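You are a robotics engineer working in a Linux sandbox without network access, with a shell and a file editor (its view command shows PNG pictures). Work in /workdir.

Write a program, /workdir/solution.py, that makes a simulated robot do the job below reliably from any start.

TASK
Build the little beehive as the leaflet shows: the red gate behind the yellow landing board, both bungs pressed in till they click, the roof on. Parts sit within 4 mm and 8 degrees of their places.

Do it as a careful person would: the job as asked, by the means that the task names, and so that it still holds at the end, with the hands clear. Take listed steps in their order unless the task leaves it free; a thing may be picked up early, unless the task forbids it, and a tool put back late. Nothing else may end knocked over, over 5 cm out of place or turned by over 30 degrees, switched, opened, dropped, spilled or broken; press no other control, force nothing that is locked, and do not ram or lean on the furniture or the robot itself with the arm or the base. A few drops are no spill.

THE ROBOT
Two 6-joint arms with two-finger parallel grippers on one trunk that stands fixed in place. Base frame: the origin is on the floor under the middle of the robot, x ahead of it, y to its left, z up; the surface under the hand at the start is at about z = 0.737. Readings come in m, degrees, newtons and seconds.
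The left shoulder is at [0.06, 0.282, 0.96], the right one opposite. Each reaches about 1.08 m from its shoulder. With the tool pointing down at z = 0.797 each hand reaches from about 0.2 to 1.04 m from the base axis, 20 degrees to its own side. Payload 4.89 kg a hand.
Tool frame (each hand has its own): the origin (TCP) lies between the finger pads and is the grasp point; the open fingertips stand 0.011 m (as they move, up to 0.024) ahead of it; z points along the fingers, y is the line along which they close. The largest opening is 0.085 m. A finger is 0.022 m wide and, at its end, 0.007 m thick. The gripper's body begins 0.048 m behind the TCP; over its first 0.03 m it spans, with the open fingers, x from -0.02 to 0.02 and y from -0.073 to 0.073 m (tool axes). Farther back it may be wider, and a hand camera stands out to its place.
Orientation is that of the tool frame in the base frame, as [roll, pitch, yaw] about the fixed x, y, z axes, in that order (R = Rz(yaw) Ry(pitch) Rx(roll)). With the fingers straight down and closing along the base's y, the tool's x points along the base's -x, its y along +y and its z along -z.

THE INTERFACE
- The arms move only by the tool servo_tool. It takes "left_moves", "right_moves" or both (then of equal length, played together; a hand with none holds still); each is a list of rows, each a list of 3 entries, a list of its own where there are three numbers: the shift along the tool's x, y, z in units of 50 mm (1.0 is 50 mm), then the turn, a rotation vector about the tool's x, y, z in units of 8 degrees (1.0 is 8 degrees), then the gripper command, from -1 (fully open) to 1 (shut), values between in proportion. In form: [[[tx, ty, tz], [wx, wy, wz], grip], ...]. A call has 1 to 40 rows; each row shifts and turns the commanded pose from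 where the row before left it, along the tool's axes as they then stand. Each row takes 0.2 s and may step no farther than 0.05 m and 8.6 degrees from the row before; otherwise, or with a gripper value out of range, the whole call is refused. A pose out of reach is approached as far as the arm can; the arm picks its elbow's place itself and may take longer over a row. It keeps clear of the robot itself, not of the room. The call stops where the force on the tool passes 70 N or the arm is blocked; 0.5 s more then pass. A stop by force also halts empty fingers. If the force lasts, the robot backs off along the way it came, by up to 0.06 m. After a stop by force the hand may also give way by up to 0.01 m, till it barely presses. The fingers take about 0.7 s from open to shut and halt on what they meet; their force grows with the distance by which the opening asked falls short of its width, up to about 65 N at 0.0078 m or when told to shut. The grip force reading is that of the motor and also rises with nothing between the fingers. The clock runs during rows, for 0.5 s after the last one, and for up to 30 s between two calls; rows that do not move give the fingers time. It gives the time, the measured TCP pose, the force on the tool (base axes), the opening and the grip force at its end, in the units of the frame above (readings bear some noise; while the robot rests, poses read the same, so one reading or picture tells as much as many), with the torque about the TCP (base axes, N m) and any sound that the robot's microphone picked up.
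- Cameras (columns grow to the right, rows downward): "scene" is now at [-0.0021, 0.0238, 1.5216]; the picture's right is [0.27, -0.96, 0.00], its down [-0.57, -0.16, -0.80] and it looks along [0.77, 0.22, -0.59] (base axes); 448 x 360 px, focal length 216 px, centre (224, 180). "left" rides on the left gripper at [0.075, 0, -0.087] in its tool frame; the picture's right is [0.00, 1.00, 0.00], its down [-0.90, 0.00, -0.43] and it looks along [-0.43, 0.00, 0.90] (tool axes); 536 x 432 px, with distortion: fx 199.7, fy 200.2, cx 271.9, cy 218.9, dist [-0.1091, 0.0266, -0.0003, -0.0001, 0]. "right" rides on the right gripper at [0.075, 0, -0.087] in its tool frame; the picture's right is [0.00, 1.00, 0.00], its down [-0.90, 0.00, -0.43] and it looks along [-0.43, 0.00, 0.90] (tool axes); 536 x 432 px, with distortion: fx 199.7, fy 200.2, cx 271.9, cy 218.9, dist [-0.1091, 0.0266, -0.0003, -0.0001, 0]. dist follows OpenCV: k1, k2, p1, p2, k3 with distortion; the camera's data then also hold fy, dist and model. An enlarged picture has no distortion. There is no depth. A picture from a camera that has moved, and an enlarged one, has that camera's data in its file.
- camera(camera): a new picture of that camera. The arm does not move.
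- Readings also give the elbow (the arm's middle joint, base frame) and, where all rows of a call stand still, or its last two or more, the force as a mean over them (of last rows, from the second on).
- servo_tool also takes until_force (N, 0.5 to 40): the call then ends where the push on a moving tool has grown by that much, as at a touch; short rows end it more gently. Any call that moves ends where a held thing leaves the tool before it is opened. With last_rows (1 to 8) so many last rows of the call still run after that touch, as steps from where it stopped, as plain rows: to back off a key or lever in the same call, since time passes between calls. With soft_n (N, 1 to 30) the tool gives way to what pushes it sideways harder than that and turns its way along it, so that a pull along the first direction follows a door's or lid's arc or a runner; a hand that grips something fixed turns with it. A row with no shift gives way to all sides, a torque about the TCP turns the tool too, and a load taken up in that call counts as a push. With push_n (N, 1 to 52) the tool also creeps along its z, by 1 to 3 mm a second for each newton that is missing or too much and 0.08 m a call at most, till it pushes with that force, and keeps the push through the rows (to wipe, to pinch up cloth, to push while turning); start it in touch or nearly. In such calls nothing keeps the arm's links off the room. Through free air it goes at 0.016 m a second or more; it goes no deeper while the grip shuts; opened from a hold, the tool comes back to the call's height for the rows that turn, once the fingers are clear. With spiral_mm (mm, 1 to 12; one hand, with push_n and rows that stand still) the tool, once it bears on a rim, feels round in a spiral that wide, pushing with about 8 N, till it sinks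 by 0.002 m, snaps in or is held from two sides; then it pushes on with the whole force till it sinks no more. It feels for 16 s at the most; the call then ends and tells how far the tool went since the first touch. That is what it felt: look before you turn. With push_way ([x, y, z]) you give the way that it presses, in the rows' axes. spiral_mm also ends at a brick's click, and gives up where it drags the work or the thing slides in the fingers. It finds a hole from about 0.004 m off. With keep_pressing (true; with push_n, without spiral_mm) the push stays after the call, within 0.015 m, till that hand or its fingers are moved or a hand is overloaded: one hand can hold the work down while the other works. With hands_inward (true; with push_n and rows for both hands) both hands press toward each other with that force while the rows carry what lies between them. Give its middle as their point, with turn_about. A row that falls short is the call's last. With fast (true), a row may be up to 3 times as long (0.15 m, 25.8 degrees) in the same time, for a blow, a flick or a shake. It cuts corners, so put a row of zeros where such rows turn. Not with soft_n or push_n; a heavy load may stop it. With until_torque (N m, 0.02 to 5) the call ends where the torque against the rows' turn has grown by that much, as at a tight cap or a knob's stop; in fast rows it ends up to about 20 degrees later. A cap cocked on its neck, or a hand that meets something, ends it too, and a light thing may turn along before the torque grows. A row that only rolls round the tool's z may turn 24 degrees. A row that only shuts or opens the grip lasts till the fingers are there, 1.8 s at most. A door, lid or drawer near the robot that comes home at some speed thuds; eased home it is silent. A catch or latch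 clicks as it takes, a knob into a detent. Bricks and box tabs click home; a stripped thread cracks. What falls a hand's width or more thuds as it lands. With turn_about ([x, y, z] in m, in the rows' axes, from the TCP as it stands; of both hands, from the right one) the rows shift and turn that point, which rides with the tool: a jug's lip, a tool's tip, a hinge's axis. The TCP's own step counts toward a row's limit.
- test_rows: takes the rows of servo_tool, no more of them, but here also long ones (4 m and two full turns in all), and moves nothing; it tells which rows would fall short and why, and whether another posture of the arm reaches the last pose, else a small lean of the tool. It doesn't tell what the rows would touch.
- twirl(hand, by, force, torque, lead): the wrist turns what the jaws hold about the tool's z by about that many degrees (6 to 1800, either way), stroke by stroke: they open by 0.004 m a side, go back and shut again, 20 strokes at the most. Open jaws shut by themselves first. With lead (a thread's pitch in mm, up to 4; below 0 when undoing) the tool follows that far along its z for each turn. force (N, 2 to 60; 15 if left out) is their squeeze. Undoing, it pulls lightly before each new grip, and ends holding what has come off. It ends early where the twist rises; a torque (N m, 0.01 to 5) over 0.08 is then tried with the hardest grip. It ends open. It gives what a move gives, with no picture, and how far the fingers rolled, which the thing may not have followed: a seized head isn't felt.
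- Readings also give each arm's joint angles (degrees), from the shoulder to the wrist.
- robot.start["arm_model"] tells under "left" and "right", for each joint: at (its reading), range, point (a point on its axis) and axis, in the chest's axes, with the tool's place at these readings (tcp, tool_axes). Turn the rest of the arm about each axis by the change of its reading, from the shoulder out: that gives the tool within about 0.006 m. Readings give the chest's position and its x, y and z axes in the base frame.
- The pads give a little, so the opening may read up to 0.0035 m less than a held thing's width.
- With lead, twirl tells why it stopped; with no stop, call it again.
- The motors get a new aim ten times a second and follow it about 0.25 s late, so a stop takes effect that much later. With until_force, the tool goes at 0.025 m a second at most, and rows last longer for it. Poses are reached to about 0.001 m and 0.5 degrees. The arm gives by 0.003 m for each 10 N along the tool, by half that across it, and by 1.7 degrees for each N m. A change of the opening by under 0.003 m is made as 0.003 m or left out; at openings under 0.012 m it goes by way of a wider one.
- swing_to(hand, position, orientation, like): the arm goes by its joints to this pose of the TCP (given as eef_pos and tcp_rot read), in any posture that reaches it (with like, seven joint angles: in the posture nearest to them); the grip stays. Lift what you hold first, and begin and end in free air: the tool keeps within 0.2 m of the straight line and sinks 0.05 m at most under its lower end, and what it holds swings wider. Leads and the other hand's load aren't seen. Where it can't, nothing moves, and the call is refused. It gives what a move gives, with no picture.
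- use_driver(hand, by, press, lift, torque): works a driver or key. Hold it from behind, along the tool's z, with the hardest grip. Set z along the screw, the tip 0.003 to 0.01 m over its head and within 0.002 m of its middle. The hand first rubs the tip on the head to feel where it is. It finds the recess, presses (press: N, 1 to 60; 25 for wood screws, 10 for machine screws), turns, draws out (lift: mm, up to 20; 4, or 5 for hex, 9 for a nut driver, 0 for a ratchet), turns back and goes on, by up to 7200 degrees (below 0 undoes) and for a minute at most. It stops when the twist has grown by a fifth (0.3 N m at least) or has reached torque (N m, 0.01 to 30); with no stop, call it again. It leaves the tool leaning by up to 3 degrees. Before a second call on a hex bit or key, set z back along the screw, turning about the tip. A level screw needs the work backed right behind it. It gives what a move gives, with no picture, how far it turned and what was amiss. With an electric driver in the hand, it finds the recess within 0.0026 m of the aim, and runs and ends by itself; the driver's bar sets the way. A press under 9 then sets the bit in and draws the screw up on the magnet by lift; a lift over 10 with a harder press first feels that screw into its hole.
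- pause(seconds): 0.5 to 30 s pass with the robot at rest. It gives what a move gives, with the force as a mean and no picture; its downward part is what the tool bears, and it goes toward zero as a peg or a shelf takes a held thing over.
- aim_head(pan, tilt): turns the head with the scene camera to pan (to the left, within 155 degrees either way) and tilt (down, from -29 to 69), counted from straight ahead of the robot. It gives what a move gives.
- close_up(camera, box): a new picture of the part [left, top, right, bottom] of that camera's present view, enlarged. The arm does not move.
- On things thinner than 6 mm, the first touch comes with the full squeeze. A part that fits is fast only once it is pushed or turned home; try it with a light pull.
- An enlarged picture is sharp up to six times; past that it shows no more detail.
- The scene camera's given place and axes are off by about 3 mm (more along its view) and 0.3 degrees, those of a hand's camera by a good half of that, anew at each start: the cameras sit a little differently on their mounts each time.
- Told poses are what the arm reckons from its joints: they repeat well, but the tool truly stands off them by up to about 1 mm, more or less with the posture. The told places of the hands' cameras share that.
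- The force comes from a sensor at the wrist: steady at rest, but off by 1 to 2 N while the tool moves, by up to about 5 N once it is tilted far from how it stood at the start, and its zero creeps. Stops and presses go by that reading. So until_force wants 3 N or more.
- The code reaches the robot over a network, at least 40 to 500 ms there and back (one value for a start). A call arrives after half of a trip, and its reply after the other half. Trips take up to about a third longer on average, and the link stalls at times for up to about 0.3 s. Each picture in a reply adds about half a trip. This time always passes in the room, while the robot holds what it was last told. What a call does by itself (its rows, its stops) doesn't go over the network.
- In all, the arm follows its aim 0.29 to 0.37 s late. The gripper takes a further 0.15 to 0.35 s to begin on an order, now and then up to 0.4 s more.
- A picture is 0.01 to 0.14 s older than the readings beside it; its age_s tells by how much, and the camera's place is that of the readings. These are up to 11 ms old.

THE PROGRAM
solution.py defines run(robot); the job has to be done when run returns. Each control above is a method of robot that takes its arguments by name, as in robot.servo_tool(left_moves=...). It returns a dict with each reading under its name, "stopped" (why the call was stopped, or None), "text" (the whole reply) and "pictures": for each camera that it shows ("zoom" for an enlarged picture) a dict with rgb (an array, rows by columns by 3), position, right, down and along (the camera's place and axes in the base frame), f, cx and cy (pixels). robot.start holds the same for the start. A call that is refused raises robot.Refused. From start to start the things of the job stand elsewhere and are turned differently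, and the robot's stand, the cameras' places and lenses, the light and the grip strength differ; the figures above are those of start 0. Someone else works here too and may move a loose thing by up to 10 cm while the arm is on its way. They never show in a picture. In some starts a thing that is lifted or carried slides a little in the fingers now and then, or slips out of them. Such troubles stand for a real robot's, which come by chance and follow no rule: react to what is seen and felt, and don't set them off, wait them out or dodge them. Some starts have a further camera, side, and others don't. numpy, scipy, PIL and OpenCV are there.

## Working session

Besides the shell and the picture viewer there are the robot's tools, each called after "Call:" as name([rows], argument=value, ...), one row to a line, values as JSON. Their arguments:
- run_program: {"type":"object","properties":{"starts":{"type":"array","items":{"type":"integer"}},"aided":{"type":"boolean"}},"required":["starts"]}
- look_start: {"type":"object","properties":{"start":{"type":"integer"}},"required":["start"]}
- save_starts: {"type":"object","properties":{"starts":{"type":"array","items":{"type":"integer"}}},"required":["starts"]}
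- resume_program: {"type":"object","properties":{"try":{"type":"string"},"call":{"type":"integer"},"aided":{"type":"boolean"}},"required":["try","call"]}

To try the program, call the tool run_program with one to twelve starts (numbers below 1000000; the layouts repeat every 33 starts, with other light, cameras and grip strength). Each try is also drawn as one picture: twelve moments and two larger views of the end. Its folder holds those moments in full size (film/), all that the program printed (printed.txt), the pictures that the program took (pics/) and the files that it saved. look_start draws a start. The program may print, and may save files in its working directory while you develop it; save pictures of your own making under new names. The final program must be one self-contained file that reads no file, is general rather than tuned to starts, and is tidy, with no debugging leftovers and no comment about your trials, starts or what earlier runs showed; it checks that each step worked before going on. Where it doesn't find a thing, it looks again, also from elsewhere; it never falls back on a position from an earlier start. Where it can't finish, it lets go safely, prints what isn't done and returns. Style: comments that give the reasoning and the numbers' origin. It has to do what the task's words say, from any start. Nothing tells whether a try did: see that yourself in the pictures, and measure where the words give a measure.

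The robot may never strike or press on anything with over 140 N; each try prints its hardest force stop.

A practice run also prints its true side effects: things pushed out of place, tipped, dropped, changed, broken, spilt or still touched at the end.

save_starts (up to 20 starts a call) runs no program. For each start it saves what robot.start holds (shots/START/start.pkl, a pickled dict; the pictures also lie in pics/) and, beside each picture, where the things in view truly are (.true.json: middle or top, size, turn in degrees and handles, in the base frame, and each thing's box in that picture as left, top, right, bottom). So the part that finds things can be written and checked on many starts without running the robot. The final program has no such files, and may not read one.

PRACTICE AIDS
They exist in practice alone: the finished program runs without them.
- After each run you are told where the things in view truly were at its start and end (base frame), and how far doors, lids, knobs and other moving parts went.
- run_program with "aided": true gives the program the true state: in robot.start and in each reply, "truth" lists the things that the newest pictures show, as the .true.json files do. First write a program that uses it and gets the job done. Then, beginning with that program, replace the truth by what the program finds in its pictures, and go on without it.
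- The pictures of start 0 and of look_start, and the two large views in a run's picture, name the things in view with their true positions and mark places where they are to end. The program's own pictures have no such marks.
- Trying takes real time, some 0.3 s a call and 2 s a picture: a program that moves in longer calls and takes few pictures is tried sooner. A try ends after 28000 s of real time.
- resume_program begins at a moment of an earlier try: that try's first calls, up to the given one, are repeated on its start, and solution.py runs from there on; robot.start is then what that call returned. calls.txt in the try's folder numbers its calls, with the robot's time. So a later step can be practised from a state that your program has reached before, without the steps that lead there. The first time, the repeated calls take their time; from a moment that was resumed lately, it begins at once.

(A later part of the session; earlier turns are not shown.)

View /workdir/tmp/m.png

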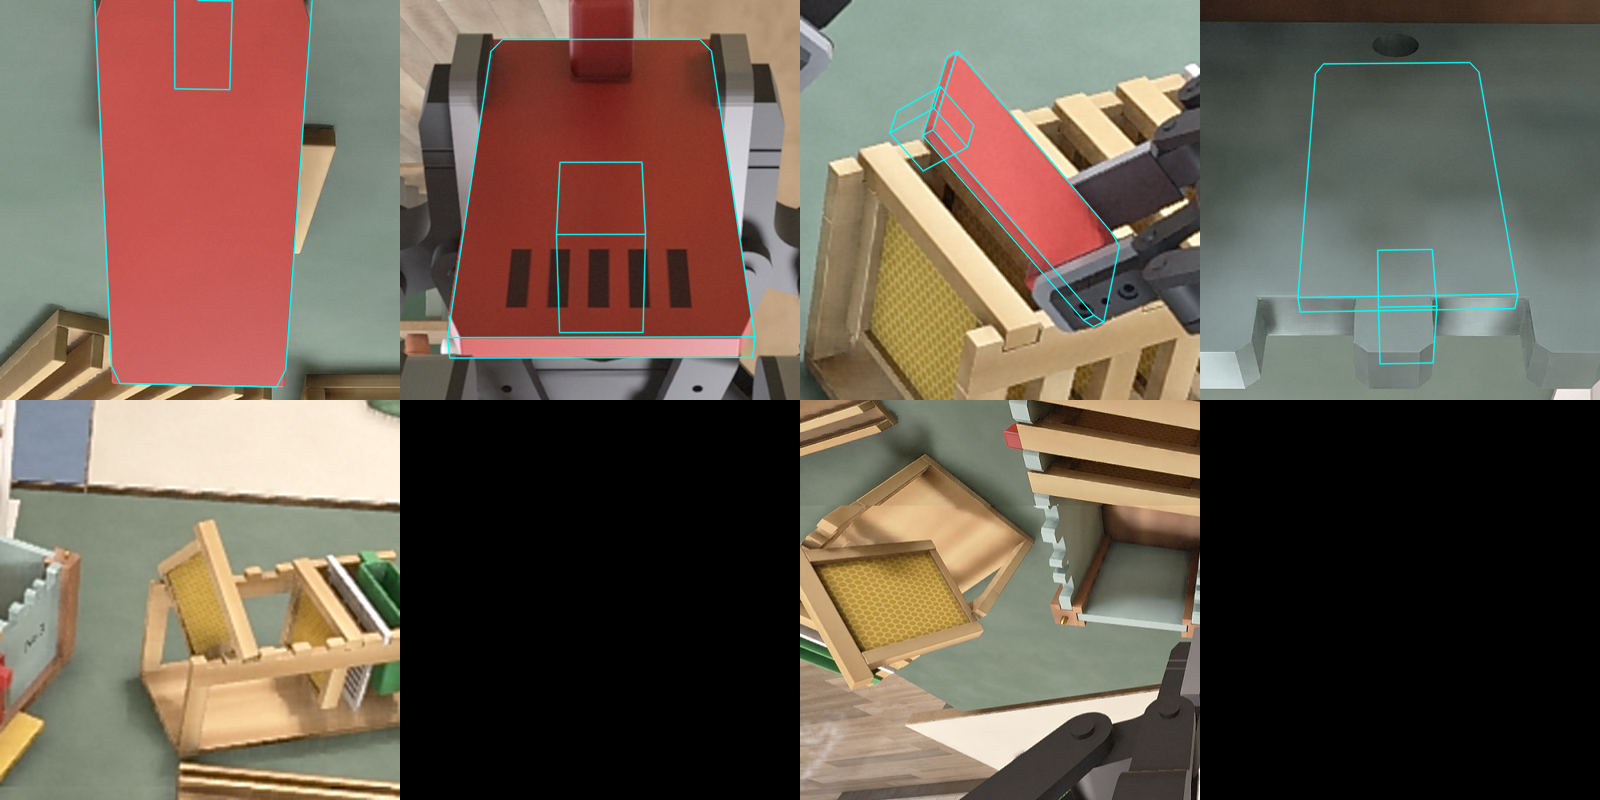

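```bash
cd /workdir && ls && wc -l src/*.py && cat src/10_geometry.py src/20_parts.py src/25_hand.py
```

```text
dev
mont.py
pics
runs
shots
solution.py
src
start0
tmp
   240 src/10_geometry.py
   150 src/20_parts.py
    41 src/25_hand.py
   278 src/30_vision.py
   257 src/35_search.py
   141 src/40_reach.py
   133 src/50_grasps.py
   194 src/60_robot.py
   236 src/70_room.py
   354 src/80_planner.py
   357 src/90_job.py
  2381 total
import collections
import functools
import heapq
import itertools

import cv2
import numpy as np
from scipy import ndimage
from scipy.spatial import ConvexHull
from scipy.spatial.transform import Rotation

MM = 0.001
UP = np.array([0.0, 0.0, 1.0])


# ----------------------------------------------------------------------------
# Poses (4 x 4 matrices, metres; angles in degrees unless said otherwise)
# ----------------------------------------------------------------------------

def turn(axis, degrees):
    """A turn about the x, y or z axis."""
    i = "xyz".index(axis)
    j, k = (i + 1) % 3, (i + 2) % 3
    c, s = np.cos(np.radians(degrees)), np.sin(np.radians(degrees))
    T = np.eye(4)
    T[j, j], T[j, k], T[k, j], T[k, k] = c, -s, s, c
    return T


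def shift(x=0.0, y=0.0, z=0.0):
    T = np.eye(4)
    T[:3, 3] = x, y, z
    return T


def pose_of(R, p):
    T = np.eye(4)
    T[:3, :3], T[:3, 3] = R, p
    return T


def inverse(T):
    return np.linalg.inv(T)


def apply(T, points):
    return np.asarray(points) @ T[:3, :3].T + T[:3, 3]


def unit(v):
    return v / np.maximum(np.linalg.norm(v, axis=-1, keepdims=True), 1e-12)


def dots(a, b):
    return np.einsum("...i,...i->...", a, b)


def frame_along(z, x=(0.6, 0.8, 0.01)):
    """A rotation matrix with this z axis, and its x axis as near as may be to the one given."""
    z = unit(np.asarray(z, float))
    y = unit(np.cross(z, x))
    return np.c_[np.cross(y, z), y, z]


def nudge(step, pivot):
    """The motion for a step [shift, rotation vector in radians] about a pivot."""
    R = Rotation.from_rotvec(step[3:]).as_matrix()
    return pose_of(R, pivot + step[:3] - R @ pivot)


def step_between(A, B, pivot):
    """The step about a pivot that takes pose A to pose B."""
    M = B @ inverse(A)
    return np.r_[apply(M, pivot) - pivot, Rotation.from_matrix(M[:3, :3]).as_rotvec()]


def apart(A, B, point=(0, 0, 0)):
    """How far two poses differ: (metres at a point of theirs, degrees)."""
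    step = step_between(A, B, apply(A, point))
    return np.linalg.norm(step[:3]), np.degrees(np.linalg.norm(step[3:]))


def line(A, B, metres, degrees=7.0):
    """Poses on the straight way from A (left out) to B, in steps no longer than given."""
    step = step_between(A, B, A[:3, 3])
    far, angle = apart(A, B)
    n = int(max(1, np.ceil(far / metres), np.ceil(angle / degrees)))
    return np.array([nudge(step * (i + 1) / n, A[:3, 3]) @ A for i in range(n)])


def heading(T):
    return np.degrees(np.arctan2(T[1, 0], T[0, 0]))


def spread(across, up, tilt, yaw):
    """Standard deviations of a step, from millimetres and degrees."""
    return np.r_[across * MM, across * MM, up * MM, np.radians([tilt, tilt, yaw])]


# ----------------------------------------------------------------------------
# Shapes: unions of convex solids, with sampled edges for the cameras and
# boxes for the clearance checks. They are written down in millimetres.
# ----------------------------------------------------------------------------

class Solid:
    """The convex solid between two rings of corners."""

    def __init__(self, ring_a, ring_b, colour, bevel=0.0):
        n = len(ring_a)
        self.corners = np.vstack([ring_a, ring_b]) * MM
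        self.colour, self.bevel = colour, bevel * MM
        faces = [[i, (i + 1) % n, n + (i + 1) % n, n + i] for i in range(n)]
        faces += [list(range(n)), list(range(n, 2 * n))]
        planes = []
        for face in faces:
            ring = self.corners[face]
            middle = ring.mean(0)
            normal = unit(np.cross(ring - middle, np.roll(ring, -1, 0) - middle).sum(0))
            normal *= np.sign(normal @ (middle - self.corners.mean(0)))
            planes.append(np.r_[normal, -normal @ middle])
        self.planes = np.array(planes)
        self.edges = []  # (corner, corner, face, face)
        for i in range(n):
            j = (i + 1) % n
            self.edges += [(i, j, i, n), (n + i, n + j, i, n + 1), (j, n + j, i, j)]

    def holds(self, points):
        return (points @ self.planes[:, :3].T + self.planes[:, 3]).max(-1) < 0


def prism(outline, axis, low, high, colour, bevel=0.0):
    """A convex outline (in the two other axes, in xyz order) drawn out along an axis."""
    outline = np.array(outline, float)
    rings = [np.insert(outline, "xyz".index(axis), level, axis=1) for level in (low, high)]
    return Solid(*rings, colour, bevel)


def box(x, y, z, colour, bevel=0.0):
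    outline = [(x[0], y[0]), (x[1], y[0]), (x[1], y[1]), (x[0], y[1])]
    return prism(outline, "z", z[0], z[1], colour, bevel)


def circle(x, y, z, radius, sides):
    a = np.arange(sides) * 2 * np.pi / sides
    return np.c_[x + radius * np.cos(a), y + radius * np.sin(a), np.full(sides, float(z))]


def both(half):
    return -half, half


def block(x, y, z):
    """A clearance box as (pose, half sizes)."""
    ends = np.array([x, y, z], float) * MM
    return shift(*ends.mean(1)), np.abs(ends[:, 1] - ends[:, 0]) / 2


SHARP, SMOOTH, JOINT, RIM = range(4)  # kinds of edge
COLOURS = ("wood", "cedar", "cork", "yellow", "red", "maroon", "green", "pale", "white", "steel", "dark")


class Shape:
    def __init__(self, solids, blocks, holes=(), with_edges=True):
        """holes are (x, y, z, radius, +1 or -1): round rims in a face that looks up or down."""
        self.solids = solids
        self.block_poses = np.array([b[0] for b in blocks])
        self.block_halves = np.array([b[1] for b in blocks])
        self.corners = np.vstack([s.corners for s in solids])
        self.low, self.high = self.corners.min(0), self.corners.max(0)
        self.middle = (self.low + self.high) / 2
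        self.radius = np.linalg.norm(self.corners - self.middle, axis=1).max()
        self.planes = np.vstack([s.planes for s in solids])
        self.first_planes = np.cumsum([0] + [len(s.planes) for s in solids[:-1]])
        if not with_edges:
            return
        table = np.vstack([self._edge_samples(s) for s in solids] + [self._rim_samples(*h) for h in holes])
        self.points, self.tangents, self.normals_a, self.normals_b = np.split(table[:, :12], 4, axis=1)
        self.kinds, self.colours = table[:, 12].astype(int), table[:, 13].astype(int)
        self.bevels, self.lengths = table[:, 14], table[:, 15]

    def _edge_samples(self, solid):
        rows = []
        for i, j, f, g in solid.edges:
            a, b = solid.corners[i], solid.corners[j]
            na, nb = solid.planes[f, :3], solid.planes[g, :3]
            length = np.linalg.norm(b - a)
            # The errors along one edge go together, so a long edge gets only
            # as many samples as the root of its length.
            count = max(1, int(1.2 * np.sqrt(length / MM) - 0.5))
            kind = SMOOTH if na @ nb > 0.8 else SHARP
            for k in range(count):
                rows.append([*(a + (b - a) * (k + 0.75) / (count + 0.5)), *((b - a) / length), *na, *nb,
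                             kind, COLOURS.index(solid.colour), solid.bevel, length / count])
        rows = np.array(rows)
        p, na, nb = rows[:, :3], rows[:, 6:9], rows[:, 9:12]
        cos = dots(na, nb)[:, None]
        on_a, on_b = unit(nb - cos * na), unit(na - cos * nb)  # along each face, past the edge
        keep = np.ones(len(rows), bool)
        for other in self.solids:
            if other is not solid:
                # Where another solid carries a face on, the edge shows only as a change of colour.
                joined = (other.holds(p + 0.2 * MM * on_a - 0.02 * MM * na)
                          | other.holds(p + 0.2 * MM * on_b - 0.02 * MM * nb))
                rows[joined, 12] = JOINT
                if other.colour == solid.colour:
                    keep &= ~joined
        return rows[keep]

    def _rim_samples(self, x, y, z, radius, facing):
        count = 8 + int(radius)
        ring = circle(x, y, z, radius, count) * MM
        inward = unit(np.array([x, y, z]) * MM - ring)
        rest = [RIM, COLOURS.index(self.solids[0].colour), 0.0, 2 * np.pi * radius * MM / count]
        return np.c_[ring, np.cross(inward, UP), np.tile(facing * UP, (count, 1)), inward, np.tile(rest, (count, 1))]

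    def entries(self, eye, points):
        """For each point and solid: after what share of the way from the eye (own frame) the solid is met."""
        at_eye = self.planes[:, :3] @ eye + self.planes[:, 3]
        rate = (points - eye) @ self.planes[:, :3].T
        crossing = -at_eye / np.where(np.abs(rate) < 1e-12, 1e-12, rate)
        enter = np.maximum.reduceat(np.where(rate < 0, crossing, 0.0), self.first_planes, axis=1)
        leave = np.minimum.reduceat(np.where(rate < 0, np.inf, crossing), self.first_planes, axis=1)
        return np.where(np.maximum(enter, 0) < leave, enter, np.inf)

    def hides(self, eye, points):
        """Which of the points (own frame) lie behind this shape, seen from the eye."""
        hidden = np.zeros(len(points), bool)
        near = np.linalg.norm(np.cross(unit(points - eye), self.middle - eye), axis=1) < self.radius
        if near.any():
            hidden[near] = (self.entries(eye, points[near]) < 1).any(1)
        return hidden

    def rests(self):
        """The turns in which the shape can lie on a level top: one for each large face of its hull."""
        hull = ConvexHull(self.corners)
        a, b, c = self.corners[hull.simplices].transpose(1, 0, 2)
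        normals, which = np.unique(hull.equations[:, :3].round(2), axis=0, return_inverse=True)
        areas = np.bincount(which.ravel(), np.linalg.norm(np.cross(b - a, c - a), axis=1))
        return np.array([frame_along(-n).T for n in normals[areas > 0.2 * areas.max()]])


# ----------------------------------------------------------------------------
# The kit. Sizes in millimetres, measured from close-ups of the parts. Every
# part has its axes as in the finished hive: x along it (the feeder at +x),
# the landing board toward -y, z up.
# ----------------------------------------------------------------------------

SIGNS = (-1, 1)
FRAME_NOTCHES = (-87, -56, -25, 6, 37)
EXCLUDER_NOTCH, FEEDER_NOTCH = 57.8, 81.2
GATE_X = -40
BUNG_X = 75
FLOOR_TOP, POST_TOP, PIN_TOP = 18, 133, 142
CROWN_TOP = 7.8


def floor_shape():
    solids = [box(both(128), both(75), (3.8, FLOOR_TOP), "cedar"), box(both(118), both(65), (0, 3.8), "cedar"),
              box((GATE_X - 45, GATE_X + 45), (-105, -75), (8, FLOOR_TOP), "yellow", 1.5)]
    blocks = [block(both(128), both(75), (0, FLOOR_TOP)), block((GATE_X - 45, GATE_X + 45), (-105, -75), (8, FLOOR_TOP))]
    for i, j in itertools.product(SIGNS, SIGNS):
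        # A post is a core and three lips, which leave a groove for each of two walls.
        for x, y in (((106, 128), (53, 75)), ((100, 106), (66.5, 75)),
                     ((100, 108.5), (47, 55.5)), ((119.5, 128), (47, 53))):
            solids.append(box(i * np.array(x), j * np.array(y), (FLOOR_TOP, POST_TOP), "cedar"))
        pin = i * 117, j * 64
        solids.append(Solid(circle(*pin, POST_TOP, 3.1, 8), circle(*pin, PIN_TOP, 2, 8), "wood"))
        blocks += [block((i * 100, i * 128), (j * 47, j * 75), (FLOOR_TOP, POST_TOP)),
                   block((pin[0] - 3, pin[0] + 3), (pin[1] - 3, pin[1] + 3), (POST_TOP, PIN_TOP))]
    return Shape(solids, blocks)


def eased(half, top):
    """A board's outline with its two lower corners cut off."""
    return [(-half + 2, 0), (half - 2, 0), (half, 5), (half, top), (-half, top), (-half, 5)]


def end_wall_shape():
    return Shape([prism(eased(52, 115), "x", -5, 5, "pale")], [block(both(5), both(52), (0, 115))])


def long_wall_shape(numbered):
    solids = [prism(eased(105, 102), "y", -5, 5, "pale")]
    blocks = [block(both(105), both(5), (0, 102))]
    notches = [(x, 8.7) for x in FRAME_NOTCHES] + [(EXCLUDER_NOTCH, 3.7), (FEEDER_NOTCH, 8.7)]
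    starts, ends = [-105] + [x + half for x, half in notches], [x - half for x, half in notches] + [105]
    for a, b in zip(starts, ends):
        right = [(b, 115)] if b == 105 else [(b, 112), (b - 3, 115)]
        left = [(a, 115)] if a == -105 else [(a + 3, 115), (a, 112)]
        solids.append(prism([(a, 102), (b, 102)] + right + left, "y", -5, 5, "pale"))
        blocks.append(block((a, b), both(5), (102, 115)))
    if numbered:  # the two rails that the gate runs in
        for i in SIGNS:
            solids += [box((GATE_X + i * 22.5, GATE_X + i * 28), (-10.1, -5), (17, 60), "steel", 0.5),
                       box((GATE_X + i * 18, GATE_X + i * 28), (-13.1, -10.1), (17, 60), "steel", 0.5)]
            blocks.append(block((GATE_X + i * 18, GATE_X + i * 28), (-13.1, -5), (17, 60)))
    return Shape(solids, blocks)


def gate_shape():
    return Shape([prism(eased(22, 90), "y", -2, 2, "red"), box(both(6), (-19.7, -2), (71.5, 89), "red", 2.0)],
                 [block(both(22), both(2), (0, 90)), block(both(6), (-20, -2), (71, 89))])


def frame_shape():
    """Hanging parts have their origin in their top face."""
    solids = [box(both(8), both(65.5), (-12, 0), "wood", 0.5), box(both(5), both(43), (-98, -92.5), "wood", 0.5),
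              box(both(1.5), both(43), (-92.5, -12), "yellow")]
    solids += [box(both(8), (j * 43, j * 54.5), (-98, -12), "wood", 0.5) for j in SIGNS]
    return Shape(solids, [block(both(8), both(65.5), (-12, 0)), block(both(8), both(54.5), (-98, -12))])


def excluder_shape():
    return Shape([box(both(3), both(65.5), (-12, 0), "white", 0.5), box(both(1.5), both(54), (-110, -12), "white", 0.5)],
                 [block(both(3), both(65.5), (-12, 0)), block(both(1.5), both(54), (-110, -12))])


def feeder_shape():
    half = [(17, -44.8), (17, 44.8), (15.8, 46), (-15.8, 46)]
    solids = [prism(half + [(-x, -y) for x, y in half], "z", -98, 0, "green")]
    for j in SIGNS:
        solids += [box(both(8), (j * 46, j * 65.5), (-12, 0), "green", 0.5),
                   box(both(8), (j * 46, j * 54.5), (-32, -12), "green", 0.5)]
    return Shape(solids, [block(both(17), both(46), (-98, 0)), block(both(8), both(65.5), (-12, 0)),
                          block(both(8), both(54.5), (-32, -12))])


def crown_shape():
    holes = [(i * 117, j * 64, 3.8) for i in SIGNS for j in SIGNS] + [(i * BUNG_X, 0, 11.3) for i in SIGNS]
    return Shape([box(both(128), both(75), (0, CROWN_TOP), "wood"), box(both(35), both(7), (CROWN_TOP, 24), "cedar", 1.5)],
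                 [block(both(128), both(75), (0, CROWN_TOP)), block(both(35), both(7), (CROWN_TOP, 24))],
                 [(x, y, z, radius, facing) for x, y, radius in holes for z, facing in ((CROWN_TOP, 1), (0, -1))])


def bung_shape():
    return Shape([Solid(circle(0, 0, 7.8, 15.85, 24), circle(0, 0, 20, 15.85, 24), "cork"),
                  Solid(circle(0, 0, 0, 9.8, 12), circle(0, 0, 7.8, 11, 12), "cork")],
                 [(turn("z", a) @ shift(z=10 * MM), np.array([14.8, 6.2, 10]) * MM) for a in (0, 45, 90, 135)])


def roof_shape():
    solids = [prism([(-82, 0), (82, 0), (82, 36.5), (0, 63.4), (-82, 36.5)], "x", -134.7, 134.7, "white"),
              box(both(143), both(8), (66, 83), "white", 1.5)]
    blocks = [block(both(135), both(82), (0, 37)), block(both(143), both(8), (66, 83))]
    for j in SIGNS:
        solids.append(prism([(0, 63.4), (j * 93, 33), (j * 94, 37.3), (0, 68.2)], "x", -143, 143, "maroon"))
        blocks.append((shift(0, j * 45 * MM, 46 * MM) @ turn("x", -j * 18), np.array([143, 50, 7]) * MM))
    return Shape(solids, blocks)


def wall_rack_shape():
    solids = [box(both(125), both(57), (0, 8), "wood", 1.0)]
    solids += [box(both(125), (y - 3, y + 3), (8, 24), "wood", 1.0) for y in (-53.5, -36.5, -8.5, 8.5, 36.5, 53.5)]
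    return Shape(solids, [block(both(125), both(57), (0, 24))])


RACK_NOTCHES = (-102, -68, -34, 0, 34, 66, 106)  # five frames, the excluder, the feeder


def frame_rack_shape():
    solids = [box((-124, 136), both(66), (0, 8), "wood", 0.5)]
    blocks = [block((-124, 136), both(66), (0, 8))]
    halves = [9.3] * 5 + [4.5, 9.3]
    starts = [-124] + [x + half for x, half in zip(RACK_NOTCHES, halves)]
    ends = [x - half for x, half in zip(RACK_NOTCHES, halves)] + [136]
    for j in SIGNS:
        y = j * 56, j * 66
        solids.append(box((-124, 136), y, (92, 114), "wood"))
        solids += [box(x, y, (114, 122), "wood") for x in zip(starts, ends)]
        solids += [box(x, y, (8, 92), "wood", 0.5) for x in ((-124, -112), (124, 136))]
        blocks.append(block((-124, 136), y, (8, 122)))
    return Shape(solids, blocks)


def stand_shape():
    solids = [box(both(30), both(25), (0, 5), "wood", 0.5), box(both(30), both(8), (5, 8), "wood", 0.5)]
    solids += [box(both(30), (j * 2.5, j * 8), (8, 36), "wood", 0.5) for j in SIGNS]
    return Shape(solids, [block(both(30), both(25), (0, 5)), block(both(30), both(8), (5, 36))])


def leaflet_shape():
    """An A3 card that leans back by 30 degrees on a foot."""
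    card = prism([(0, 0), (2, 0), (157, 262), (155, 262)], "x", -211, 211, "white")
    return Shape([card], [(shift(0, 81 * MM, 131 * MM) @ turn("x", -30.6), np.array([216, 10, 160]) * MM),
                          block(both(216), (0, 170), (0, 5))])


def place(x=0.0, y=0.0, z=0.0, yaw=0.0):
    return shift(x * MM, y * MM, z * MM) @ turn("z", yaw)


# ----------------------------------------------------------------------------
# The hand, in the tool frame
# ----------------------------------------------------------------------------

WIDEST = 85 * MM


def tip_reach(opening):
    """How far the fingertips stand ahead of the TCP: they swing on 57 mm links, from 24 mm shut to 11 mm open."""
    link = 57 * MM
    return 24 * MM - 0.93 * (link - np.sqrt(link ** 2 - (opening / 2 - 5 * MM) ** 2))


@functools.lru_cache(maxsize=None)
def hand_shape(millimetres):
    """The hand at an opening. A pad is 7 mm thick; from 5 mm behind its tip a 6 mm backing lies on it."""
    gap, tip = millimetres / 2, tip_reach(millimetres * MM) / MM
    pads = [(both(11), (j * gap, j * (gap + 7)), (tip - 38, tip)) for j in SIGNS]
    rest = [(both(20), both(min(75, gap + 60)), (-100, -48)),
            (both(37), both(37), (-145, -98)),  # the body
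            ((66, 98), both(15), (-112, -78)), ((37, 70), both(6), (-122, -98)),  # the camera and its bracket
            ((-55, -30), both(18), (-116, -80))]  # a box on the far side
    for j in SIGNS:
        rest += [(both(7.5), (j * (gap + 7), j * (gap + 11.5)), (tip - 8, tip - 5)),
                 (both(7.5), (j * (gap + 7), j * (gap + 13)), (tip - 38, tip - 8)),
                 (both(14), (j * gap, j * (gap + 31)), (tip - 50, tip - 38)),
                 (both(20), (j * gap * 0.75, j * min(75, gap + 46)), (-48, tip - 50))]
    # The camera looks out of its own housing, so that must not hide anything from it.
    solids = [box(*sizes, "dark") for sizes in pads + rest[:2] + rest[4:]]
    return Shape(solids, [block(*sizes) for sizes in pads + rest], with_edges=False)


def fingertips_shape(opening):
    """The pads' tips, by which a hand's camera learns how it sits on its mount."""
    gap, tip = opening / MM / 2, tip_reach(opening) / MM
    half = [(11, tip - 37.5), (11, tip - 4), (9.8, tip - 1.2), (7, tip)]
    outline = half + [(-x, z) for x, z in half[::-1]]
    solids = [prism(outline, "y", j * gap, j * (gap + 7), "dark") for j in SIGNS]
    return Shape(solids, [block(both(11), both(gap + 7), (tip - 37.5, tip))])
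```

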